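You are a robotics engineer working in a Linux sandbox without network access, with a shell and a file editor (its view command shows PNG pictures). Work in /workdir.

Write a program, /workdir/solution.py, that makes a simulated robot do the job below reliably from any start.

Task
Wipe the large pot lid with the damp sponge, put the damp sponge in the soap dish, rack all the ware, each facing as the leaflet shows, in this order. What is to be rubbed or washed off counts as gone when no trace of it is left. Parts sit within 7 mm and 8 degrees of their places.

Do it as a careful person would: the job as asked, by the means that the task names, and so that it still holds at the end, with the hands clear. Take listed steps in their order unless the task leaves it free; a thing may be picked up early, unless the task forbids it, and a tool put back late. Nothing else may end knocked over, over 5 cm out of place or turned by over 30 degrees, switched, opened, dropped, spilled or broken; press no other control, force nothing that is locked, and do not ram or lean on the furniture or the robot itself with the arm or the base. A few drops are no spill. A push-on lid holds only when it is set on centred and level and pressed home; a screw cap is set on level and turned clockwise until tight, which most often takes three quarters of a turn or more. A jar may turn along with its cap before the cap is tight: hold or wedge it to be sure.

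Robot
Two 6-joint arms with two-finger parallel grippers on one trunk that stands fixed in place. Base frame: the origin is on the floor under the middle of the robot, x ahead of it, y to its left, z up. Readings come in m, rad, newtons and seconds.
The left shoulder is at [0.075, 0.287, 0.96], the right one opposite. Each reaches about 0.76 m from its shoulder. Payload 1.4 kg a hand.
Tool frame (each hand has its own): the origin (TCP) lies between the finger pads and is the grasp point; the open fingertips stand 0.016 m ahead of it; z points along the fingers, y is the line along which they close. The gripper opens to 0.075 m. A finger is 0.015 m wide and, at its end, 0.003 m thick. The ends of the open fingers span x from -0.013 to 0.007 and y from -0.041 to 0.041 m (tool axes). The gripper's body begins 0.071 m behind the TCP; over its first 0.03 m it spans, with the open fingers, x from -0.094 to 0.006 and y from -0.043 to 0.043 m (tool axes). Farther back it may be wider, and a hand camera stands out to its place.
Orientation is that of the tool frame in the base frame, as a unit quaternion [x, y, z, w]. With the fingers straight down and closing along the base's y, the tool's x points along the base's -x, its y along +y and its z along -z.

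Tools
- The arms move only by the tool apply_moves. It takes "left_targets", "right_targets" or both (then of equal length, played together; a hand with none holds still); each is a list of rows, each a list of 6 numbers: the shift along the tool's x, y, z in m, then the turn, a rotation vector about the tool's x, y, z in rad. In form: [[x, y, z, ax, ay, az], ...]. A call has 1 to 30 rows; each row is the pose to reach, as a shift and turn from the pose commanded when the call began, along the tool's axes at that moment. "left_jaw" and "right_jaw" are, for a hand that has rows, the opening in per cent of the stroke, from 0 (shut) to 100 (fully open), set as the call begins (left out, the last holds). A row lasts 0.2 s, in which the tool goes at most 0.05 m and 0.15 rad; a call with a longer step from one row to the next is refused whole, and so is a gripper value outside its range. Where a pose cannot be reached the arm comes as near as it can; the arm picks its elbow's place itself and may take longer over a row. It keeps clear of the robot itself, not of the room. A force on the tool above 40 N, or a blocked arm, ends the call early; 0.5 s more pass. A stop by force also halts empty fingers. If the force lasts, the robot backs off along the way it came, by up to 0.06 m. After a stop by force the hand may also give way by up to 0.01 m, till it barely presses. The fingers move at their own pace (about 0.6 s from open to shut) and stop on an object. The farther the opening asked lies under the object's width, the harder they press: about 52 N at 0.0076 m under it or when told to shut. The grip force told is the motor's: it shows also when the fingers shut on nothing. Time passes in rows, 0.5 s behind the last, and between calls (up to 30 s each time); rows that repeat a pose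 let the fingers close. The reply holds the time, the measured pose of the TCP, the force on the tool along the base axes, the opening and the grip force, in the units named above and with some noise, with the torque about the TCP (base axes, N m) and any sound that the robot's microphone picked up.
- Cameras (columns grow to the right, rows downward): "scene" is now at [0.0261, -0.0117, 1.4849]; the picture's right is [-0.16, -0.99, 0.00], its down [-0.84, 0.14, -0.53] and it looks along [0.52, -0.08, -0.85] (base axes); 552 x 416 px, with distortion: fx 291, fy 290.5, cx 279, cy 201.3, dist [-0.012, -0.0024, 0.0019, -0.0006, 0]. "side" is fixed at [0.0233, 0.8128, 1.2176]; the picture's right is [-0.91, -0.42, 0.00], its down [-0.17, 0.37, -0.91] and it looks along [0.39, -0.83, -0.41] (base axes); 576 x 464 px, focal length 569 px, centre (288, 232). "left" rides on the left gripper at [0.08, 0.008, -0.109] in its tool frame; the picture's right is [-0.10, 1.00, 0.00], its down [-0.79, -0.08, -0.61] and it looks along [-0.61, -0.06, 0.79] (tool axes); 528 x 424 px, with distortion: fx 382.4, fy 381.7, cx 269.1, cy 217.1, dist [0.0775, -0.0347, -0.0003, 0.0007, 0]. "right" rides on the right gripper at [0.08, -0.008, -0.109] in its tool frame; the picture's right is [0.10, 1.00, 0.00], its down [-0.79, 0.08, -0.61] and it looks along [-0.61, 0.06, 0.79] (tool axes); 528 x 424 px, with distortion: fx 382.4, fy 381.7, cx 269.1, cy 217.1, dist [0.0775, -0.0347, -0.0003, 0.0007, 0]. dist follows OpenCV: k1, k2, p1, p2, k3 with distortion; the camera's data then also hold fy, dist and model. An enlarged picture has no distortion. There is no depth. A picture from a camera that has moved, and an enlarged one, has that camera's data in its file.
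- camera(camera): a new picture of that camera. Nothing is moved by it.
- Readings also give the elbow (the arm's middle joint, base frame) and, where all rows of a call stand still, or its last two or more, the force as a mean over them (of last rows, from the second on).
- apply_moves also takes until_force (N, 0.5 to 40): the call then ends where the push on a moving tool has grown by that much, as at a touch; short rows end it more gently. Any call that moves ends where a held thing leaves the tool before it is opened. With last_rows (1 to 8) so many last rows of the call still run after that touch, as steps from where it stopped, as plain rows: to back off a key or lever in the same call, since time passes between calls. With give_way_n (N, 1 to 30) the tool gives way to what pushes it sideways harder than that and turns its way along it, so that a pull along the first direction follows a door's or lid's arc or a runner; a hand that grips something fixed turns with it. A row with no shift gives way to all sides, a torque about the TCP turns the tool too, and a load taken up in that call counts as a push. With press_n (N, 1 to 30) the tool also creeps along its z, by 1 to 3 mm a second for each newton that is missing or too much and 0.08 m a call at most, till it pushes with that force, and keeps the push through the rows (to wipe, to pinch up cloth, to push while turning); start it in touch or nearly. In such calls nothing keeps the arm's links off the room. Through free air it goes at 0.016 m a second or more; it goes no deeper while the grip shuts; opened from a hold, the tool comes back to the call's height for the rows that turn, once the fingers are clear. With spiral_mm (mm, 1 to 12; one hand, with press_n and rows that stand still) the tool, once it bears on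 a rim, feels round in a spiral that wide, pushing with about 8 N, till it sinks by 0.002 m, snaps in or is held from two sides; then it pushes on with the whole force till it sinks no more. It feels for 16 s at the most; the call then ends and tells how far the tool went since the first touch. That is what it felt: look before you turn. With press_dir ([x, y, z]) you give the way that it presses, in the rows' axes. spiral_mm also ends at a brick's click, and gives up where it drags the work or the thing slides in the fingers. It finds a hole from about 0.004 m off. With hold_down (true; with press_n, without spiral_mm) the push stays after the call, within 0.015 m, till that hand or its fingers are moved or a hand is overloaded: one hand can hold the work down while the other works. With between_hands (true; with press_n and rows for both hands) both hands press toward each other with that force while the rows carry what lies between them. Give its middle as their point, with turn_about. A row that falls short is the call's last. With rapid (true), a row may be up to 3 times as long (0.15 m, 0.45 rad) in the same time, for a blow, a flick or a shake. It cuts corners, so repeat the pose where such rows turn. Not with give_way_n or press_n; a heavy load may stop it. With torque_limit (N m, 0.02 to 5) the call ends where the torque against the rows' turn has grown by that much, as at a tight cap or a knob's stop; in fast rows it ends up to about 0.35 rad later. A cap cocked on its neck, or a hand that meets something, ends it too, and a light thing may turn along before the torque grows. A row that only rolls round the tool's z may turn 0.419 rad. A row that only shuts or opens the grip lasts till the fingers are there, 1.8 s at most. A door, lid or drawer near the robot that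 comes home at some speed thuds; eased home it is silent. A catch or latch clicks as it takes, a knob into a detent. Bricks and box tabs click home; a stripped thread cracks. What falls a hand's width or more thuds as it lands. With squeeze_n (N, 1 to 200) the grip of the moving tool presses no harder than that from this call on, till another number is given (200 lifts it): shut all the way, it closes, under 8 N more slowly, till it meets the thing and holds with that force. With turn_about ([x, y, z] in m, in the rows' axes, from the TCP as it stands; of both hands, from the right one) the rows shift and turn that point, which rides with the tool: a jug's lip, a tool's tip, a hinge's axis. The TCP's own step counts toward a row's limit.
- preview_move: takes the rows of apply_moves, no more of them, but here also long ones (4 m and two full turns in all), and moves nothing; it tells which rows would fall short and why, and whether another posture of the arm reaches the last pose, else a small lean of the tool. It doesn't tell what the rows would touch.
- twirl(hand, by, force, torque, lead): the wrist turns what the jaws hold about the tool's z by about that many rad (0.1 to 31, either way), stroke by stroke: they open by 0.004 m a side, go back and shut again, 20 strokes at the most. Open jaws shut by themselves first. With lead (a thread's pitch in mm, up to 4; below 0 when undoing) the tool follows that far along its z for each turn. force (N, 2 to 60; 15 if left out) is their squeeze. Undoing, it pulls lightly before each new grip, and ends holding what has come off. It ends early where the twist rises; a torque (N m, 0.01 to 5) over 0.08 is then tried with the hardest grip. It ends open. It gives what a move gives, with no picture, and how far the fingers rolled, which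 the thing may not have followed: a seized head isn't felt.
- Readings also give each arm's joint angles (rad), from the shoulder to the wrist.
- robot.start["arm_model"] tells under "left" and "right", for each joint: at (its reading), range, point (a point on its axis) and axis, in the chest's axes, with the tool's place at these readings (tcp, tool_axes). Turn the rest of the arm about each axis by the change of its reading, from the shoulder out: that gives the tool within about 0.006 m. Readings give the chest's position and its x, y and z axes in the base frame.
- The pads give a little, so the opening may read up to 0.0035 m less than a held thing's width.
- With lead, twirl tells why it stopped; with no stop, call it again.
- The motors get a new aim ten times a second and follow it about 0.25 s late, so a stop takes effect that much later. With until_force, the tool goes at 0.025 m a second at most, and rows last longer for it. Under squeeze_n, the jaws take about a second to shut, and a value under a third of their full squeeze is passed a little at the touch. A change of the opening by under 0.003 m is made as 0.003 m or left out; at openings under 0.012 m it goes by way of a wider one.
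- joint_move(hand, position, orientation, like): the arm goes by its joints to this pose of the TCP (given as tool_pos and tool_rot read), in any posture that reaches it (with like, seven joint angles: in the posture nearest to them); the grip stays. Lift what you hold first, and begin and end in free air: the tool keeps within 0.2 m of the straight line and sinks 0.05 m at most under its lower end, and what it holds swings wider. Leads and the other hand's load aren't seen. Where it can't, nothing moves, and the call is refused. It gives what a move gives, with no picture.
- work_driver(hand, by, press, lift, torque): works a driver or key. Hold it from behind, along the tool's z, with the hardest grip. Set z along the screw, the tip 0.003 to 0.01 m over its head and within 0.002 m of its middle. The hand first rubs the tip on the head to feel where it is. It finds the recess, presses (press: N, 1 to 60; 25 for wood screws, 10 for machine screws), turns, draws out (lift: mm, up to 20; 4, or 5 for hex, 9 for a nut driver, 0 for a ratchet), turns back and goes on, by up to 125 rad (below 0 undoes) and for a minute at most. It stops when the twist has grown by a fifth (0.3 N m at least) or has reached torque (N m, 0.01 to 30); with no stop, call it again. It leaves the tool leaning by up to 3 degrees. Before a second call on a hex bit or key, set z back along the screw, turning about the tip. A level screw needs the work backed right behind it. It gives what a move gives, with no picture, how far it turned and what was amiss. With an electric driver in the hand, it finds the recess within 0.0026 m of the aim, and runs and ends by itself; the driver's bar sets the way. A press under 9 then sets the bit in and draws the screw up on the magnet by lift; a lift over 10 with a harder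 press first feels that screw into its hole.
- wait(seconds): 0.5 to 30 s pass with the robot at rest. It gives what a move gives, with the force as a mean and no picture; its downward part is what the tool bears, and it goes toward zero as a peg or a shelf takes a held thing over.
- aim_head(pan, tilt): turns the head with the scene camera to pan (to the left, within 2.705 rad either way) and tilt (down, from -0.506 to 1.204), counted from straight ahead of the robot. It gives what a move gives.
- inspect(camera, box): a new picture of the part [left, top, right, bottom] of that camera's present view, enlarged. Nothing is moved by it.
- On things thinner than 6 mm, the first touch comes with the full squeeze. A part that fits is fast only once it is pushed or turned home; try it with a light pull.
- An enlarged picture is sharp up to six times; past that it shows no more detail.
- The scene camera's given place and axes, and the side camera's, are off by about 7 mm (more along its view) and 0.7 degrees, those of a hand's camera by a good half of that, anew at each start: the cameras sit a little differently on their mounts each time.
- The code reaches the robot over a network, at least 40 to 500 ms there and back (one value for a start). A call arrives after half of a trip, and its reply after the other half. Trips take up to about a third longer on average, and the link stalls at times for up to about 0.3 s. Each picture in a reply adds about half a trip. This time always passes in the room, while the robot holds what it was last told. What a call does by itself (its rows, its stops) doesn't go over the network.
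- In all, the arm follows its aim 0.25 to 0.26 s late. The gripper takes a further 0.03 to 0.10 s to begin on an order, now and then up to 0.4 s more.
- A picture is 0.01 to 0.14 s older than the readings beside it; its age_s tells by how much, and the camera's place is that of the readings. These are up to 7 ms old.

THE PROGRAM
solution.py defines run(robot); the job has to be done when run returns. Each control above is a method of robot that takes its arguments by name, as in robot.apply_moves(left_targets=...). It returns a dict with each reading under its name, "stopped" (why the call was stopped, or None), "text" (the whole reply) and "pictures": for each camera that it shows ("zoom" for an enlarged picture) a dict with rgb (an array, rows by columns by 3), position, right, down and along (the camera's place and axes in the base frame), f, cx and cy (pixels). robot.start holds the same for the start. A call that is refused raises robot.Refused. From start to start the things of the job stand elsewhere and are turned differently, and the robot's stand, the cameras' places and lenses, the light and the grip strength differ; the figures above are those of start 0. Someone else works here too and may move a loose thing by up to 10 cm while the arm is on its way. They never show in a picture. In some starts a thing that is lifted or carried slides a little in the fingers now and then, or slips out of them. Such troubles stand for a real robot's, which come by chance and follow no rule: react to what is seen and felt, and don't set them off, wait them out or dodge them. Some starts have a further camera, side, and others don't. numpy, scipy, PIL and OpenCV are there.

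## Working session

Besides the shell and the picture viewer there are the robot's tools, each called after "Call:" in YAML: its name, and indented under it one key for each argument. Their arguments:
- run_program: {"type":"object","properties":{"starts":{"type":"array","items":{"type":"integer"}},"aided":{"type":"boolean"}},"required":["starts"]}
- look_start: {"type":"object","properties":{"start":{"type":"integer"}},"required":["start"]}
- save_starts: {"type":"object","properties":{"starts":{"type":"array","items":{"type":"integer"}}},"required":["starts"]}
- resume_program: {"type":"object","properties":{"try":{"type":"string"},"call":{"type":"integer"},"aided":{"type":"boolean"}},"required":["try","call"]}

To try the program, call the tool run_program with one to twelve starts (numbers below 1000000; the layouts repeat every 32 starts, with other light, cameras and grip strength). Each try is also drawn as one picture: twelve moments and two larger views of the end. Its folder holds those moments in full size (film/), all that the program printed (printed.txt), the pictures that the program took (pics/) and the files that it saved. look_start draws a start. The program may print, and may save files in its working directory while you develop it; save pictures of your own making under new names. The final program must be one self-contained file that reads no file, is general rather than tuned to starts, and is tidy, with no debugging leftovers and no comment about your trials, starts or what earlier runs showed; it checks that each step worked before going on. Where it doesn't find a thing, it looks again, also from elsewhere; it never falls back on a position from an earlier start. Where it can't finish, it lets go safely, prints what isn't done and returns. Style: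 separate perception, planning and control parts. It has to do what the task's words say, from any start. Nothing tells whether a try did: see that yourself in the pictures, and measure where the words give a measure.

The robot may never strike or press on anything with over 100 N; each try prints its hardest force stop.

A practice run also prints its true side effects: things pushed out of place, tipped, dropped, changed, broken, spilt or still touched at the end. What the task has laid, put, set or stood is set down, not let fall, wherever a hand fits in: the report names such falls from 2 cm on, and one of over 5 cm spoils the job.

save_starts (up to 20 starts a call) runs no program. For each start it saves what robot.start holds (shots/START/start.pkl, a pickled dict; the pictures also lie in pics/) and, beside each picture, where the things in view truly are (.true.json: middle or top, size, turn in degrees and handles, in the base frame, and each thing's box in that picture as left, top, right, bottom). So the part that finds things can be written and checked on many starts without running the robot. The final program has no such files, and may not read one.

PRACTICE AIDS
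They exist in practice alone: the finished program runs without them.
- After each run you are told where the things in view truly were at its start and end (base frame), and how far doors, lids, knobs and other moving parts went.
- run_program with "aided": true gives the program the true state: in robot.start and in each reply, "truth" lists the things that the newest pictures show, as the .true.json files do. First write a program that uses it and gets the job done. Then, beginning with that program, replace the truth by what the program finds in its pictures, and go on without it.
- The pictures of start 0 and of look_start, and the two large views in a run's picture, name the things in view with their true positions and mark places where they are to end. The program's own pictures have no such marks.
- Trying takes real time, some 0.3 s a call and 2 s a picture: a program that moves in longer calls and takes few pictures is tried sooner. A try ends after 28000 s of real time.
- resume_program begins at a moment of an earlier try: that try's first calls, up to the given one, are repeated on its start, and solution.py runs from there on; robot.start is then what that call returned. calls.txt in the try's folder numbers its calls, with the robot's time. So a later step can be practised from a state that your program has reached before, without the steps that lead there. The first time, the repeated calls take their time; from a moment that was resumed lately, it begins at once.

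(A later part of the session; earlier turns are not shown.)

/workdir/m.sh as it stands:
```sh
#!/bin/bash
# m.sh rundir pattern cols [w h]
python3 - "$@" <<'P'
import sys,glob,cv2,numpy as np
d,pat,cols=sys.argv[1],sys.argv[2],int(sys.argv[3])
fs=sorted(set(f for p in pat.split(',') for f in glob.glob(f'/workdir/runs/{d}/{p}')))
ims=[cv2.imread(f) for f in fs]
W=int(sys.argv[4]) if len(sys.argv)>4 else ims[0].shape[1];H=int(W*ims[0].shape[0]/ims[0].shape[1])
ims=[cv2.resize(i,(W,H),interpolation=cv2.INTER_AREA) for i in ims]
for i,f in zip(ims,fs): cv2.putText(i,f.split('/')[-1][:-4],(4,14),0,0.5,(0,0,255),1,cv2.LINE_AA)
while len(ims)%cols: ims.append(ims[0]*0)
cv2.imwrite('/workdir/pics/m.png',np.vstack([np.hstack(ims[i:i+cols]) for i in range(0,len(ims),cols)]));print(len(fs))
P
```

```bash
cd /workdir; cat runs/024_start0/log.txt | cut -c1-200; ./m.sh 024_start0 'd*pre.png,d*_w*.png' 1
```

```text
[-inf  2.8]
  look sponge 0.8708323124281154 [-0.06  1.97  0.99 -0.12  0.08 14.77]
  look sponge 0.8244110767464089 [ -0.06  -0.21  -0.88   0.37  -0.02 -14.4 ]
  shut sponge open 0.034 F [-0.6 -0.1  0.9] miss [ 1.66  2.01  2.88  8.07 -1.77 -1.06] () t 143.1 wall 27
  lifted sponge open 0.0311 F [ 0.4  1.2 -0.7] miss [-2.25 -0.5   0.55  0.6   6.94 -0.26] () t 146.6 wall 39
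WipePlan(merit=np.float64(2.9049709282554823), at=array([[-0.26,  0.97,  0.  ,  0.34],
       [-0.97, -0.26,  0.  ,  0.23],
       [ 0.  ,  0.  ,  1.  ,  0.  ],
       [ 0.  ,  0.  ,  0.  ,  1.  ]]), knob_grasp=array([[-0.82,  0.  , -0.57,  0.  ],
       [ 0.  ,  1.  ,  0.  ,  0.  ],
       [ 0.57,  0.  , -0.82,  0.04],
       [ 0.  ,  0.  ,  0.  ,  1.  ]]))
Plan(merit=np.float64(2.825785471372202), hand='left', thing=Thing(kind=Kind(name='large lid', count=1, radius=0.085, height=0.037, tint='black', solids=[Solid(at=array([[1., 0., 0., 0.],
       [0., 1., 0., 0.],
       [0., 0., 1., 0.],
       [0., 0., 0., 1.]]), half=(0.085, 0.0015)), Solid(at=array([[1.  , 0.  , 0.  , 0.  ],
       [0.  , 1.  , 0.  , 0.  ],
       [0.  , 0.  , 1.  , 0.01],
       [0.  , 0.  , 0.  , 1.  ]]), half=(0.07, 0.005)), Solid(at=array([[1.  , 0.  , 0.  , 0.  ],
       [0.  , 1.  , 0.  , 0.  ],
       [0.  , 0.  , 1.  , 0.01],
       [0.  , 0.  , 0.  , 1.  ]]), half=(0.04675000000000001, 0.0075)), Solid(at=array([[1.  , 0.  , 0.  , 0.  ],
       [0.  , 1.  , 0.  , 0.  ],
       [0.  , 0.  , 1.  , 0.02],
       [0.  , 0.  , 0.  , 1.  ]]), half=(0.015, 0.0185))], parts=[array([[ 0.09,  0.  ,  0.  ],
       [ 0.08,  0.01,  0.  ],
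       [ 0.08,  0.02,  0.  ],
       [ 0.08,  0.03,  0.  ],
       [ 0.07,  0.04,  0.  ],
       [ 0.07,  0.05,  0.  ],
       [ 0.06,  0.06,  0.  ],
       [ 0.05,  0.07,  0.  ],
       [ 0.04,  0.07,  0.  ],
       [ 0.03,  0.08,  0.  ],
       [ 0.02,  0.08,  0.  ],
       [ 0.01,  0.08,  0.  ],
       [ 0.  ,  0.09,  0.  ],
       [-0.01,  0.08,  0.  ],
       [-0.02,  0.08,  0.  ],
       [-0.03,  0.08,  0.  ],
       [-0.04,  0.07,  0.  ],
       [-0.05,  0.07,  0.  ],
       [-0.06,  0.06,  0.  ],
       [-0.07,  0.05,  0.  ],
       [-0.07,  0.04,  0.  ],
       [-0.08,  0.03,  0.  ],
       [-0.08,  0.02,  0.  ],
       [-0.08,  0.01,  0.  ],
       [-0.09,  0.  ,  0.  ],
       [-0.08, -0.01,  0.  ],
       [-0.08, -0.02,  0.  ],
       [-0.08, -0.03,  0.  ],
       [-0.07, -0.04,  0.  ],
       [-0.07, -0.05,  0.  ],
       [-0.06, -0.06,  0.  ],
       [-0.05, -0.07,  0.  ],
       [-0.04, -0.07,  0.  ],
       [-0.03, -0.08,  0.  ],
       [-0.02, -0.08,  0.  ],
       [-0.01, -0.08,  0.  ],
       [-0.  , -0.09,  0.  ],
       [ 0.01, -0.08,  0.  ],
       [ 0.02, -0.08,  0.  ],
       [ 0.03, -0.08,  0.  ],
       [ 0.04, -0.07,  0.  ],
       [ 0.05, -0.07,  0.  ],
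       [ 0.06, -0.06,  0.  ],
       [ 0.07, -0.05,  0.  ],
       [ 0.07, -0.04,  0.  ],
       [ 0.08, -0.03,  0.  ],
       [ 0.08, -0.02,  0.  ],
       [ 0.08, -0.01,  0.  ]]), array([[ 0.08,  0.  ,  0.  ],
       [ 0.08,  0.01,  0.  ],
       [ 0.07,  0.02,  0.  ],
       [ 0.07,  0.03,  0.  ],
       [ 0.07,  0.04,  0.  ],
       [ 0.06,  0.05,  0.  ],
       [ 0.05,  0.05,  0.  ],
       [ 0.05,  0.06,  0.  ],
       [ 0.04,  0.07,  0.  ],
       [ 0.03,  0.07,  0.  ],
       [ 0.02,  0.07,  0.  ],
       [ 0.01,  0.08,  0.  ],
       [ 0.  ,  0.08,  0.  ],
       [-0.01,  0.08,  0.  ],
       [-0.02,  0.07,  0.  ],
       [-0.03,  0.07,  0.  ],
       [-0.04,  0.07,  0.  ],
       [-0.05,  0.06,  0.  ],
       [-0.05,  0.05,  0.  ],
       [-0.06,  0.05,  0.  ],
       [-0.07,  0.04,  0.  ],
       [-0.07,  0.03,  0.  ],
       [-0.07,  0.02,  0.  ],
       [-0.08,  0.01,  0.  ],
       [-0.08,  0.  ,  0.  ],
       [-0.08, -0.01,  0.  ],
       [-0.07, -0.02,  0.  ],
       [-0.07, -0.03,  0.  ],
       [-0.07, -0.04,  0.  ],
       [-0.06, -0.05,  0.  ],
       [-0.05, -0.05,  0.  ],
       [-0.05, -0.06,  0.  ],
       [-0.04, -0.07,  0.  ],
       [-0.03, -0.07,  0.  ],
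       [-0.02, -0.07,  0.  ],
       [-0.01, -0.08,  0.  ],
       [-0.  , -0.08,  0.  ],
       [ 0.01, -0.08,  0.  ],
       [ 0.02, -0.07,  0.  ],
       [ 0.03, -0.07,  0.  ],
       [ 0.04, -0.07,  0.  ],
       [ 0.05, -0.06,  0.  ],
       [ 0.05, -0.05,  0.  ],
       [ 0.06, -0.05,  0.  ],
       [ 0.07, -0.04,  0.  ],
       [ 0.07, -0.03,  0.  ],
       [ 0.07, -0.02,  0.  ],
       [ 0.08, -0.01,  0.  ],
       [ 0.05,  0.  ,  0.01],
       [ 0.05,  0.01,  0.01],
       [ 0.05,  0.01,  0.01],
       [ 0.04,  0.02,  0.01],
       [ 0.04,  0.02,  0.01],
       [ 0.04,  0.03,  0.01],
       [ 0.03,  0.03,  0.01],
       [ 0.03,  0.04,  0.01],
       [ 0.02,  0.04,  0.01],
       [ 0.02,  0.04,  0.01],
       [ 0.01,  0.05,  0.01],
       [ 0.01,  0.05,  0.01],
       [ 0.  ,  0.05,  0.01],
       [-0.01,  0.05,  0.01],
       [-0.01,  0.05,  0.01],
       [-0.02,  0.04,  0.01],
       [-0.02,  0.04,  0.01],
       [-0.03,  0.04,  0.01],
       [-0.03,  0.03,  0.01],
       [-0.04,  0.03,  0.01],
       [-0.04,  0.02,  0.01],
       [-0.04,  0.02,  0.01],
       [-0.05,  0.01,  0.01],
       [-0.05,  0.01,  0.01],
       [-0.05,  0.  ,  0.01],
       [-0.05, -0.01,  0.01],
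       [-0.05, -0.01,  0.01],
       [-0.04, -0.02,  0.01],
       [-0.04, -0.02,  0.01],
       [-0.04, -0.03,  0.01],
       [-0.03, -0.03,  0.01],
       [-0.03, -0.04,  0.01],
       [-0.02, -0.04,  0.01],
       [-0.02, -0.04,  0.01],
       [-0.01, -0.05,  0.01],
       [-0.01, -0.05,  0.01],
       [-0.  , -0.05,  0.01],
       [ 0.01, -0.05,  0.01],
       [ 0.01, -0.05,  0.01],
       [ 0.02, -0.04,  0.01],
       [ 0.02, -0.04,  0.01],
       [ 0.03, -0.04,  0.01],
       [ 0.03, -0.03,  0.01],
       [ 0.04, -0.03,  0.01],
       [ 0.04, -0.02,  0.01],
       [ 0.04, -0.02,  0.01],
       [ 0.05, -0.01,  0.01],
       [ 0.05, -0.01,  0.01],
       [ 0.01,  0.  ,  0.02],
       [ 0.01,  0.  ,  0.02],
       [ 0.01,  0.  ,  0.02],
       [ 0.01,  0.01,  0.02],
       [ 0.01,  0.01,  0.02],
       [ 0.01,  0.01,  0.02],
       [ 0.01,  0.01,  0.02],
       [ 0.01,  0.01,  0.02],
       [ 0.01,  0.01,  0.02],
       [ 0.01,  0.01,  0.02],
       [ 0.  ,  0.01,  0.02],
       [ 0.  ,  0.01,  0.02],
       [ 0.  ,  0.01,  0.02],
       [-0.  ,  0.01,  0.02],
       [-0.  ,  0.01,  0.02],
       [-0.01,  0.01,  0.02],
       [-0.01,  0.01,  0.02],
       [-0.01,  0.01,  0.02],
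       [-0.01,  0.01,  0.02],
       [-0.01,  0.01,  0.02],
       [-0.01,  0.01,  0.02],
       [-0.01,  0.01,  0.02],
       [-0.01,  0.  ,  0.02],
       [-0.01,  0.  ,  0.02],
       [-0.01,  0.  ,  0.02],
       [-0.01, -0.  ,  0.02],
       [-0.01, -0.  ,  0.02],
       [-0.01, -0.01,  0.02],
       [-0.01, -0.01,  0.02],
       [-0.01, -0.01,  0.02],
       [-0.01, -0.01,  0.02],
       [-0.01, -0.01,  0.02],
       [-0.01, -0.01,  0.02],
       [-0.01, -0.01,  0.02],
       [-0.  , -0.01,  0.02],
       [-0.  , -0.01,  0.02],
       [-0.  , -0.01,  0.02],
       [ 0.  , -0.01,  0.02],
       [ 0.  , -0.01,  0.02],
       [ 0.01, -0.01,  0.02],
       [ 0.01, -0.01,  0.02],
       [ 0.01, -0.01,  0.02],
       [ 0.01, -0.01,  0.02],
       [ 0.01, -0.01,  0.02],
       [ 0.01, -0.01,  0.02],
       [ 0.01, -0.01,  0.02],
       [ 0.01, -0.  ,  0.02],
       [ 0.01, -0.  ,  0.02]]), array([[ 0.01,  0.  ,  0.03],
       [ 0.01,  0.  ,  0.03],
       [ 0.01,  0.  ,  0.03],
       [ 0.01,  0.01,  0.03],
       [ 0.01,  0.01,  0.03],
       [ 0.01,  0.01,  0.03],
       [ 0.01,  0.01,  0.03],
       [ 0.01,  0.01,  0.03],
       [ 0.01,  0.01,  0.03],
       [ 0.01,  0.01,  0.03],
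       [ 0.  ,  0.01,  0.03],
       [ 0.  ,  0.01,  0.03],
       [ 0.  ,  0.01,  0.03],
       [-0.  ,  0.01,  0.03],
       [-0.  ,  0.01,  0.03],
       [-0.01,  0.01,  0.03],
       [-0.01,  0.01,  0.03],
       [-0.01,  0.01,  0.03],
       [-0.01,  0.01,  0.03],
       [-0.01,  0.01,  0.03],
       [-0.01,  0.01,  0.03],
       [-0.01,  0.01,  0.03],
       [-0.01,  0.  ,  0.03],
       [-0.01,  0.  ,  0.03],
       [-0.01,  0.  ,  0.03],
       [-0.01, -0.  ,  0.03],
       [-0.01, -0.  ,  0.03],
       [-0.01, -0.01,  0.03],
       [-0.01, -0.01,  0.03],
       [-0.01, -0.01,  0.03],
       [-0.01, -0.01,  0.03],
       [-0.01, -0.01,  0.03],
       [-0.01, -0.01,  0.03],
       [-0.01, -0.01,  0.03],
       [-0.  , -0.01,  0.03],
       [-0.  , -0.01,  0.03],
       [-0.  , -0.01,  0.03],
       [ 0.  , -0.01,  0.03],
       [ 0.  , -0.01,  0.03],
       [ 0.01, -0.01,  0.03],
       [ 0.01, -0.01,  0.03],
       [ 0.01, -0.01,  0.03],
       [ 0.01, -0.01,  0.03],
       [ 0.01, -0.01,  0.03],
       [ 0.01, -0.01,  0.03],
       [ 0.01, -0.01,  0.03],
       [ 0.01, -0.  ,  0.03],
       [ 0.01, -0.  ,  0.03],
       [ 0.01,  0.  ,  0.04],
       [ 0.01,  0.  ,  0.04],
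       [ 0.01,  0.  ,  0.04],
       [ 0.01,  0.01,  0.04],
       [ 0.01,  0.01,  0.04],
       [ 0.01,  0.01,  0.04],
       [ 0.01,  0.01,  0.04],
       [ 0.01,  0.01,  0.04],
       [ 0.01,  0.01,  0.04],
       [ 0.01,  0.01,  0.04],
       [ 0.  ,  0.01,  0.04],
       [ 0.  ,  0.01,  0.04],
       [ 0.  ,  0.01,  0.04],
       [-0.  ,  0.01,  0.04],
       [-0.  ,  0.01,  0.04],
       [-0.01,  0.01,  0.04],
       [-0.01,  0.01,  0.04],
       [-0.01,  0.01,  0.04],
       [-0.01,  0.01,  0.04],
       [-0.01,  0.01,  0.04],
       [-0.01,  0.01,  0.04],
       [-0.01,  0.01,  0.04],
       [-0.01,  0.  ,  0.04],
       [-0.01,  0.  ,  0.04],
       [-0.01,  0.  ,  0.04],
       [-0.01, -0.  ,  0.04],
       [-0.01, -0.  ,  0.04],
       [-0.01, -0.01,  0.04],
       [-0.01, -0.01,  0.04],
       [-0.01, -0.01,  0.04],
       [-0.01, -0.01,  0.04],
       [-0.01, -0.01,  0.04],
       [-0.01, -0.01,  0.04],
       [-0.01, -0.01,  0.04],
       [-0.  , -0.01,  0.04],
       [-0.  , -0.01,  0.04],
       [-0.  , -0.01,  0.04],
       [ 0.  , -0.01,  0.04],
       [ 0.  , -0.01,  0.04],
       [ 0.01, -0.01,  0.04],
       [ 0.01, -0.01,  0.04],
       [ 0.01, -0.01,  0.04],
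       [ 0.01, -0.01,  0.04],
       [ 0.01, -0.01,  0.04],
       [ 0.01, -0.01,  0.04],
       [ 0.01, -0.01,  0.04],
       [ 0.01, -0.  ,  0.04],
       [ 0.01, -0.  ,  0.04]])], lines=[array([[ 0.08,  0.  ,  0.  ],
       [ 0.08,  0.01,  0.  ],
       [ 0.07,  0.02,  0.  ],
       [ 0.07,  0.03,  0.  ],
       [ 0.07,  0.04,  0.  ],
       [ 0.06,  0.05,  0.  ],
       [ 0.05,  0.05,  0.  ],
       [ 0.05,  0.06,  0.  ],
       [ 0.04,  0.07,  0.  ],
       [ 0.03,  0.07,  0.  ],
       [ 0.02,  0.07,  0.  ],
       [ 0.01,  0.08,  0.  ],
       [ 0.  ,  0.08,  0.  ],
       [-0.01,  0.08,  0.  ],
       [-0.02,  0.07,  0.  ],
       [-0.03,  0.07,  0.  ],
       [-0.04,  0.07,  0.  ],
       [-0.05,  0.06,  0.  ],
       [-0.05,  0.05,  0.  ],
       [-0.06,  0.05,  0.  ],
       [-0.07,  0.04,  0.  ],
       [-0.07,  0.03,  0.  ],
       [-0.07,  0.02,  0.  ],
       [-0.08,  0.01,  0.  ],
       [-0.08,  0.  ,  0.  ],
       [-0.08, -0.01,  0.  ],
       [-0.07, -0.02,  0.  ],
       [-0.07, -0.03,  0.  ],
       [-0.07, -0.04,  0.  ],
       [-0.06, -0.05,  0.  ],
       [-0.05, -0.05,  0.  ],
       [-0.05, -0.06,  0.  ],
       [-0.04, -0.07,  0.  ],
       [-0.03, -0.07,  0.  ],
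       [-0.02, -0.07,  0.  ],
       [-0.01, -0.08,  0.  ],
       [-0.  , -0.08,  0.  ],
       [ 0.01, -0.08,  0.  ],
       [ 0.02, -0.07,  0.  ],
       [ 0.03, -0.07,  0.  ],
       [ 0.04, -0.07,  0.  ],
       [ 0.05, -0.06,  0.  ],
       [ 0.05, -0.05,  0.  ],
       [ 0.06, -0.05,  0.  ],
       [ 0.07, -0.04,  0.  ],
       [ 0.07, -0.03,  0.  ],
       [ 0.07, -0.02,  0.  ],
       [ 0.08, -0.01,  0.  ]])], round=True), at=array([[-0.71, -0.71,  0.  ,  0.43],
       [ 0.71, -0.71,  0.  ,  0.21],
       [ 0.  ,  0.  ,  1.  ,  0.  ],
       [ 0.  ,  0.  ,  0.  ,  1.  ]]), done=False), grasp=array([[-0.71,  0.5 , -0.5 ,  0.  ],
       [ 0.41,  0.87,  0.29, -0.  ],
       [ 0.57,  0.  , -0.82,  0.04],
       [ 0.  ,  0.  ,  0.  ,  1.  ]]), hold=array([[-0.71,  0.5 , -0.5 ,  0.  ],
       [ 0.41,  0.87,  0.29, -0.  ],
       [ 0.57,  0.  , -0.82,  0.04],
       [ 0.  ,  0.  ,  0.  ,  1.  ]]), seat=Seat(kind=Kind(name='large lid', count=1, radius=0.085, height=0.037, tint='black', solids=[Solid(at=array([[1., 0., 0., 0.],
       [0., 1., 0., 0.],
       [0., 0., 1., 0.],
       [0., 0., 0., 1.]]), half=(0.085, 0.0015)), Solid(at=array([[1.  , 0.  , 0.  , 0.  ],
       [0.  , 1.  , 0.  , 0.  ],
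       [0.  , 0.  , 1.  , 0.01],
       [0.  , 0.  , 0.  , 1.  ]]), half=(0.07, 0.005)), Solid(at=array([[1.  , 0.  , 0.  , 0.  ],
       [0.  , 1.  , 0.  , 0.  ],
       [0.  , 0.  , 1.  , 0.01],
       [0.  , 0.  , 0.  , 1.  ]]), half=(0.04675000000000001, 0.0075)), Solid(at=array([[1.  , 0.  , 0.  , 0.  ],
       [0.  , 1.  , 0.  , 0.  ],
       [0.  , 0.  , 1.  , 0.02],
       [0.  , 0.  , 0.  , 1.  ]]), half=(0.015, 0.0185))], parts=[array([[ 0.09,  0.  ,  0.  ],
       [ 0.08,  0.01,  0.  ],
       [ 0.08,  0.02,  0.  ],
       [ 0.08,  0.03,  0.  ],
       [ 0.07,  0.04,  0.  ],
       [ 0.07,  0.05,  0.  ],
       [ 0.06,  0.06,  0.  ],
       [ 0.05,  0.07,  0.  ],
       [ 0.04,  0.07,  0.  ],
       [ 0.03,  0.08,  0.  ],
       [ 0.02,  0.08,  0.  ],
       [ 0.01,  0.08,  0.  ],
       [ 0.  ,  0.09,  0.  ],
       [-0.01,  0.08,  0.  ],
       [-0.02,  0.08,  0.  ],
       [-0.03,  0.08,  0.  ],
       [-0.04,  0.07,  0.  ],
       [-0.05,  0.07,  0.  ],
       [-0.06,  0.06,  0.  ],
       [-0.07,  0.05,  0.  ],
       [-0.07,  0.04,  0.  ],
       [-0.08,  0.03,  0.  ],
       [-0.08,  0.02,  0.  ],
       [-0.08,  0.01,  0.  ],
       [-0.09,  0.  ,  0.  ],
       [-0.08, -0.01,  0.  ],
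       [-0.08, -0.02,  0.  ],
       [-0.08, -0.03,  0.  ],
       [-0.07, -0.04,  0.  ],
       [-0.07, -0.05,  0.  ],
       [-0.06, -0.06,  0.  ],
       [-0.05, -0.07,  0.  ],
       [-0.04, -0.07,  0.  ],
       [-0.03, -0.08,  0.  ],
       [-0.02, -0.08,  0.  ],
       [-0.01, -0.08,  0.  ],
       [-0.  , -0.09,  0.  ],
       [ 0.01, -0.08,  0.  ],
       [ 0.02, -0.08,  0.  ],
       [ 0.03, -0.08,  0.  ],
       [ 0.04, -0.07,  0.  ],
       [ 0.05, -0.07,  0.  ],
       [ 0.06, -0.06,  0.  ],
       [ 0.07, -0.05,  0.  ],
       [ 0.07, -0.04,  0.  ],
       [ 0.08, -0.03,  0.  ],
       [ 0.08, -0.02,  0.  ],
       [ 0.08, -0.01,  0.  ]]), array([[ 0.08,  0.  ,  0.  ],
       [ 0.08,  0.01,  0.  ],
       [ 0.07,  0.02,  0.  ],
       [ 0.07,  0.03,  0.  ],
       [ 0.07,  0.04,  0.  ],
       [ 0.06,  0.05,  0.  ],
       [ 0.05,  0.05,  0.  ],
       [ 0.05,  0.06,  0.  ],
       [ 0.04,  0.07,  0.  ],
       [ 0.03,  0.07,  0.  ],
       [ 0.02,  0.07,  0.  ],
       [ 0.01,  0.08,  0.  ],
       [ 0.  ,  0.08,  0.  ],
       [-0.01,  0.08,  0.  ],
       [-0.02,  0.07,  0.  ],
       [-0.03,  0.07,  0.  ],
       [-0.04,  0.07,  0.  ],
       [-0.05,  0.06,  0.  ],
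       [-0.05,  0.05,  0.  ],
       [-0.06,  0.05,  0.  ],
       [-0.07,  0.04,  0.  ],
       [-0.07,  0.03,  0.  ],
       [-0.07,  0.02,  0.  ],
       [-0.08,  0.01,  0.  ],
       [-0.08,  0.  ,  0.  ],
       [-0.08, -0.01,  0.  ],
       [-0.07, -0.02,  0.  ],
       [-0.07, -0.03,  0.  ],
       [-0.07, -0.04,  0.  ],
       [-0.06, -0.05,  0.  ],
       [-0.05, -0.05,  0.  ],
       [-0.05, -0.06,  0.  ],
       [-0.04, -0.07,  0.  ],
       [-0.03, -0.07,  0.  ],
       [-0.02, -0.07,  0.  ],
       [-0.01, -0.08,  0.  ],
       [-0.  , -0.08,  0.  ],
       [ 0.01, -0.08,  0.  ],
       [ 0.02, -0.07,  0.  ],
       [ 0.03, -0.07,  0.  ],
       [ 0.04, -0.07,  0.  ],
       [ 0.05, -0.06,  0.  ],
       [ 0.05, -0.05,  0.  ],
       [ 0.06, -0.05,  0.  ],
       [ 0.07, -0.04,  0.  ],
       [ 0.07, -0.03,  0.  ],
       [ 0.07, -0.02,  0.  ],
       [ 0.08, -0.01,  0.  ],
       [ 0.05,  0.  ,  0.01],
       [ 0.05,  0.01,  0.01],
       [ 0.05,  0.01,  0.01],
       [ 0.04,  0.02,  0.01],
       [ 0.04,  0.02,  0.01],
       [ 0.04,  0.03,  0.01],
       [ 0.03,  0.03,  0.01],
       [ 0.03,  0.04,  0.01],
       [ 0.02,  0.04,  0.01],
       [ 0.02,  0.04,  0.01],
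       [ 0.01,  0.05,  0.01],
       [ 0.01,  0.05,  0.01],
       [ 0.  ,  0.05,  0.01],
       [-0.01,  0.05,  0.01],
       [-0.01,  0.05,  0.01],
       [-0.02,  0.04,  0.01],
       [-0.02,  0.04,  0.01],
       [-0.03,  0.04,  0.01],
       [-0.03,  0.03,  0.01],
       [-0.04,  0.03,  0.01],
       [-0.04,  0.02,  0.01],
       [-0.04,  0.02,  0.01],
       [-0.05,  0.01,  0.01],
       [-0.05,  0.01,  0.01],
       [-0.05,  0.  ,  0.01],
       [-0.05, -0.01,  0.01],
       [-0.05, -0.01,  0.01],
       [-0.04, -0.02,  0.01],
       [-0.04, -0.02,  0.01],
       [-0.04, -0.03,  0.01],
       [-0.03, -0.03,  0.01],
       [-0.03, -0.04,  0.01],
       [-0.02, -0.04,  0.01],
       [-0.02, -0.04,  0.01],
       [-0.01, -0.05,  0.01],
       [-0.01, -0.05,  0.01],
       [-0.  , -0.05,  0.01],
       [ 0.01, -0.05,  0.01],
       [ 0.01, -0.05,  0.01],
       [ 0.02, -0.04,  0.01],
       [ 0.02, -0.04,  0.01],
       [ 0.03, -0.04,  0.01],
       [ 0.03, -0.03,  0.01],
       [ 0.04, -0.03,  0.01],
       [ 0.04, -0.02,  0.01],
       [ 0.04, -0.02,  0.01],
       [ 0.05, -0.01,  0.01],
       [ 0.05, -0.01,  0.01],
       [ 0.01,  0.  ,  0.02],
       [ 0.01,  0.  ,  0.02],
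       [ 0.01,  0.  ,  0.02],
       [ 0.01,  0.01,  0.02],
       [ 0.01,  0.01,  0.02],
       [ 0.01,  0.01,  0.02],
       [ 0.01,  0.01,  0.02],
       [ 0.01,  0.01,  0.02],
       [ 0.01,  0.01,  0.02],
       [ 0.01,  0.01,  0.02],
       [ 0.  ,  0.01,  0.02],
       [ 0.  ,  0.01,  0.02],
       [ 0.  ,  0.01,  0.02],
       [-0.  ,  0.01,  0.02],
       [-0.  ,  0.01,  0.02],
       [-0.01,  0.01,  0.02],
       [-0.01,  0.01,  0.02],
       [-0.01,  0.01,  0.02],
       [-0.01,  0.01,  0.02],
       [-0.01,  0.01,  0.02],
       [-0.01,  0.01,  0.02],
       [-0.01,  0.01,  0.02],
       [-0.01,  0.  ,  0.02],
       [-0.01,  0.  ,  0.02],
       [-0.01,  0.  ,  0.02],
       [-0.01, -0.  ,  0.02],
       [-0.01, -0.  ,  0.02],
       [-0.01, -0.01,  0.02],
       [-0.01, -0.01,  0.02],
       [-0.01, -0.01,  0.02],
       [-0.01, -0.01,  0.02],
       [-0.01, -0.01,  0.02],
       [-0.01, -0.01,  0.02],
       [-0.01, -0.01,  0.02],
       [-0.  , -0.01,  0.02],
       [-0.  , -0.01,  0.02],
       [-0.  , -0.01,  0.02],
       [ 0.  , -0.01,  0.02],
       [ 0.  , -0.01,  0.02],
       [ 0.01, -0.01,  0.02],
       [ 0.01, -0.01,  0.02],
       [ 0.01, -0.01,  0.02],
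       [ 0.01, -0.01,  0.02],
       [ 0.01, -0.01,  0.02],
       [ 0.01, -0.01,  0.02],
       [ 0.01, -0.01,  0.02],
       [ 0.01, -0.  ,  0.02],
       [ 0.01, -0.  ,  0.02]]), array([[ 0.01,  0.  ,  0.03],
       [ 0.01,  0.  ,  0.03],
       [ 0.01,  0.  ,  0.03],
       [ 0.01,  0.01,  0.03],
       [ 0.01,  0.01,  0.03],
       [ 0.01,  0.01,  0.03],
       [ 0.01,  0.01,  0.03],
       [ 0.01,  0.01,  0.03],
       [ 0.01,  0.01,  0.03],
       [ 0.01,  0.01,  0.03],
       [ 0.  ,  0.01,  0.03],
       [ 0.  ,  0.01,  0.03],
       [ 0.  ,  0.01,  0.03],
       [-0.  ,  0.01,  0.03],
       [-0.  ,  0.01,  0.03],
       [-0.01,  0.01,  0.03],
       [-0.01,  0.01,  0.03],
       [-0.01,  0.01,  0.03],
       [-0.01,  0.01,  0.03],
       [-0.01,  0.01,  0.03],
       [-0.01,  0.01,  0.03],
       [-0.01,  0.01,  0.03],
       [-0.01,  0.  ,  0.03],
       [-0.01,  0.  ,  0.03],
       [-0.01,  0.  ,  0.03],
       [-0.01, -0.  ,  0.03],
       [-0.01, -0.  ,  0.03],
       [-0.01, -0.01,  0.03],
       [-0.01, -0.01,  0.03],
       [-0.01, -0.01,  0.03],
       [-0.01, -0.01,  0.03],
       [-0.01, -0.01,  0.03],
       [-0.01, -0.01,  0.03],
       [-0.01, -0.01,  0.03],
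       [-0.  , -0.01,  0.03],
       [-0.  , -0.01,  0.03],
       [-0.  , -0.01,  0.03],
       [ 0.  , -0.01,  0.03],
       [ 0.  , -0.01,  0.03],
       [ 0.01, -0.01,  0.03],
       [ 0.01, -0.01,  0.03],
       [ 0.01, -0.01,  0.03],
       [ 0.01, -0.01,  0.03],
       [ 0.01, -0.01,  0.03],
       [ 0.01, -0.01,  0.03],
       [ 0.01, -0.01,  0.03],
       [ 0.01, -0.  ,  0.03],
       [ 0.01, -0.  ,  0.03],
       [ 0.01,  0.  ,  0.04],
       [ 0.01,  0.  ,  0.04],
       [ 0.01,  0.  ,  0.04],
       [ 0.01,  0.01,  0.04],
       [ 0.01,  0.01,  0.04],
       [ 0.01,  0.01,  0.04],
       [ 0.01,  0.01,  0.04],
       [ 0.01,  0.01,  0.04],
       [ 0.01,  0.01,  0.04],
       [ 0.01,  0.01,  0.04],
       [ 0.  ,  0.01,  0.04],
       [ 0.  ,  0.01,  0.04],
       [ 0.  ,  0.01,  0.04],
       [-0.  ,  0.01,  0.04],
       [-0.  ,  0.01,  0.04],
       [-0.01,  0.01,  0.04],
       [-0.01,  0.01,  0.04],
       [-0.01,  0.01,  0.04],
       [-0.01,  0.01,  0.04],
       [-0.01,  0.01,  0.04],
       [-0.01,  0.01,  0.04],
       [-0.01,  0.01,  0.04],
       [-0.01,  0.  ,  0.04],
       [-0.01,  0.  ,  0.04],
       [-0.01,  0.  ,  0.04],
       [-0.01, -0.  ,  0.04],
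       [-0.01, -0.  ,  0.04],
       [-0.01, -0.01,  0.04],
       [-0.01, -0.01,  0.04],
       [-0.01, -0.01,  0.04],
       [-0.01, -0.01,  0.04],
       [-0.01, -0.01,  0.04],
       [-0.01, -0.01,  0.04],
       [-0.01, -0.01,  0.04],
       [-0.  , -0.01,  0.04],
       [-0.  , -0.01,  0.04],
       [-0.  , -0.01,  0.04],
       [ 0.  , -0.01,  0.04],
       [ 0.  , -0.01,  0.04],
       [ 0.01, -0.01,  0.04],
       [ 0.01, -0.01,  0.04],
       [ 0.01, -0.01,  0.04],
       [ 0.01, -0.01,  0.04],
       [ 0.01, -0.01,  0.04],
       [ 0.01, -0.01,  0.04],
       [ 0.01, -0.01,  0.04],
       [ 0.01, -0.  ,  0.04],
       [ 0.01, -0.  ,  0.04]])], lines=[array([[ 0.08,  0.  ,  0.  ],
       [ 0.08,  0.01,  0.  ],
       [ 0.07,  0.02,  0.  ],
       [ 0.07,  0.03,  0.  ],
       [ 0.07,  0.04,  0.  ],
       [ 0.06,  0.05,  0.  ],
       [ 0.05,  0.05,  0.  ],
       [ 0.05,  0.06,  0.  ],
       [ 0.04,  0.07,  0.  ],
       [ 0.03,  0.07,  0.  ],
       [ 0.02,  0.07,  0.  ],
       [ 0.01,  0.08,  0.  ],
       [ 0.  ,  0.08,  0.  ],
       [-0.01,  0.08,  0.  ],
       [-0.02,  0.07,  0.  ],
       [-0.03,  0.07,  0.  ],
       [-0.04,  0.07,  0.  ],
       [-0.05,  0.06,  0.  ],
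       [-0.05,  0.05,  0.  ],
       [-0.06,  0.05,  0.  ],
       [-0.07,  0.04,  0.  ],
       [-0.07,  0.03,  0.  ],
       [-0.07,  0.02,  0.  ],
       [-0.08,  0.01,  0.  ],
       [-0.08,  0.  ,  0.  ],
       [-0.08, -0.01,  0.  ],
       [-0.07, -0.02,  0.  ],
       [-0.07, -0.03,  0.  ],
       [-0.07, -0.04,  0.  ],
       [-0.06, -0.05,  0.  ],
       [-0.05, -0.05,  0.  ],
       [-0.05, -0.06,  0.  ],
       [-0.04, -0.07,  0.  ],
       [-0.03, -0.07,  0.  ],
       [-0.02, -0.07,  0.  ],
       [-0.01, -0.08,  0.  ],
       [-0.  , -0.08,  0.  ],
       [ 0.01, -0.08,  0.  ],
       [ 0.02, -0.07,  0.  ],
       [ 0.03, -0.07,  0.  ],
       [ 0.04, -0.07,  0.  ],
       [ 0.05, -0.06,  0.  ],
       [ 0.05, -0.05,  0.  ],
       [ 0.06, -0.05,  0.  ],
       [ 0.07, -0.04,  0.  ],
       [ 0.07, -0.03,  0.  ],
       [ 0.07, -0.02,  0.  ],
       [ 0.08, -0.01,  0.  ]])], round=True), at=array([[-0.26,  0.97,  0.  ,  0.34],
       [-0.97, -0.26,  0.  ,  0.23],
       [ 0.  ,  0.  ,  1.  ,  0.  ],
       [ 0.  ,  0.  ,  0.  ,  1.  ]]), ridge=0.0, any_way_round=False, cost=0.0))
  look large lid 0.8598363875500072 [-0.93  0.88 -0.71 -0.09 -0.4  12.27]
  look large lid 0.8672996458808743 [ 0.69  0.25  0.84  0.63 -0.24  8.52]
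  shut large lid open 0.0295 F [ 0.4 -0.7  0.4] miss [ 1.26  0.34 -0.53 -2.33 -0.86  5.29] () t 163.3 wall 92
  lifted large lid open 0.029 F [ 0.2  0.3 -1.7] miss [-2.77  1.14 -1.84  8.1  15.62  8.02] () t 166.9 wall 104
  hover large lid open 0.029 F [-0.1  0.3  0.2] miss [ -1.44  -0.66  -2.71 -15.9    9.65   3.38] () t 177.9 wall 142
  in large lid open 0.029 F [1.5 0.2 0.2] miss [-0.04 -1.17  0.39  7.42  3.04 -6.81] (np.float64(0.0012298651153915268),) t 183.5 wall 163
  out large lid open 0.0459 F [ 0.6 -0.7  0. ] miss [ 1.07 -0.21  3.56 14.4  -9.1  -8.97] () t 186.4 wall 172
  look large lid 0.8894303563867068 [-0.73  2.24  0.97  0.29  0.09 -2.01]
  look large lid 0.8663103993626632 [ 0.07 -0.14 -0.14  0.1   0.38  4.2 ]
  shut large lid open 0.0293 F [-0.6  0.1 -0.1] miss [ 0.22  1.16  1.47  7.21  5.95 -3.34] () t 203.6 wall 226
  call 110 apply_moves t 207.0 None ['right hand out of reach, approached as far as the arm can: row 7 (row 7: the arm would meet the other arm; short by 0.006 m and 0.017 rad)']
  call 111 apply_moves t 207.9 None ['right hand out of reach, approached as far as the arm can: row 1 (row 1: the arm would meet the other arm; short by 0.006 m and 0.0 rad)']
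  call 112 apply_moves t 208.8 None ['right hand out of reach, approached as far as the arm can: row 1 (row 1: the arm would meet the other arm; short by 0.027 m and 0.087 rad)']
  call 113 apply_moves t 209.6 None ['right hand out of reach, approached as far as the arm can: row 1 (row 1: the arm would meet the other arm; short by 0.028 m and 0.087 rad)']
  call 114 apply_moves t 210.5 None ['right hand out of reach, approached as far as the arm can: row 1 (row 1: the arm would meet the other arm; short by 0.027 m and 0.087 rad)']
  call 115 apply_moves t 211.3 None ['right hand out of reach, approached as far as the arm can: row 1 (row 1: the arm would meet the other arm; short by 0.027 m and 0.087 rad)']
SAVED wipe call 118 t 211.3
  call 119 apply_moves t 213.1 None ['right hand out of reach, approached as far as the arm can: row 2 (row 2: the arm would meet the other arm; short by 0.007 m and 0.0 rad)']
[-0.1  0.4  0.1] [  51.64 -165.5   112.63  -86.72   52.76 -370.11] wall 265.5632395744324
  call 120 apply_moves t 216.5 None ['right hand out of reach, approached as far as the arm can: row 14 (row 14: the arm would meet the other arm; short by 0.003 m and 0.035 rad)']
[1.9 1.5 0.9] [  51.12 -164.77  112.06  -99.38   52.8  -381.43] wall 278.37679409980774 216.5
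  call 125 apply_moves t 221.1 None ['right hand out of reach, approached as far as the arm can: row 6 (row 6: the arm would meet the other arm; short by 0.01 m and 0.0 rad)']
  call 126 apply_moves t 224.8 None ['right hand out of reach, approached as far as the arm can: row 15 (row 15: the arm would meet the other arm; short by 0.008 m and 0.087 rad)']
[ 0.3 -1.  -0.9] [  62.11 -157.03  140.12  -92.89   29.77 -444.61] wall 313.2524847984314 224.8
3
```

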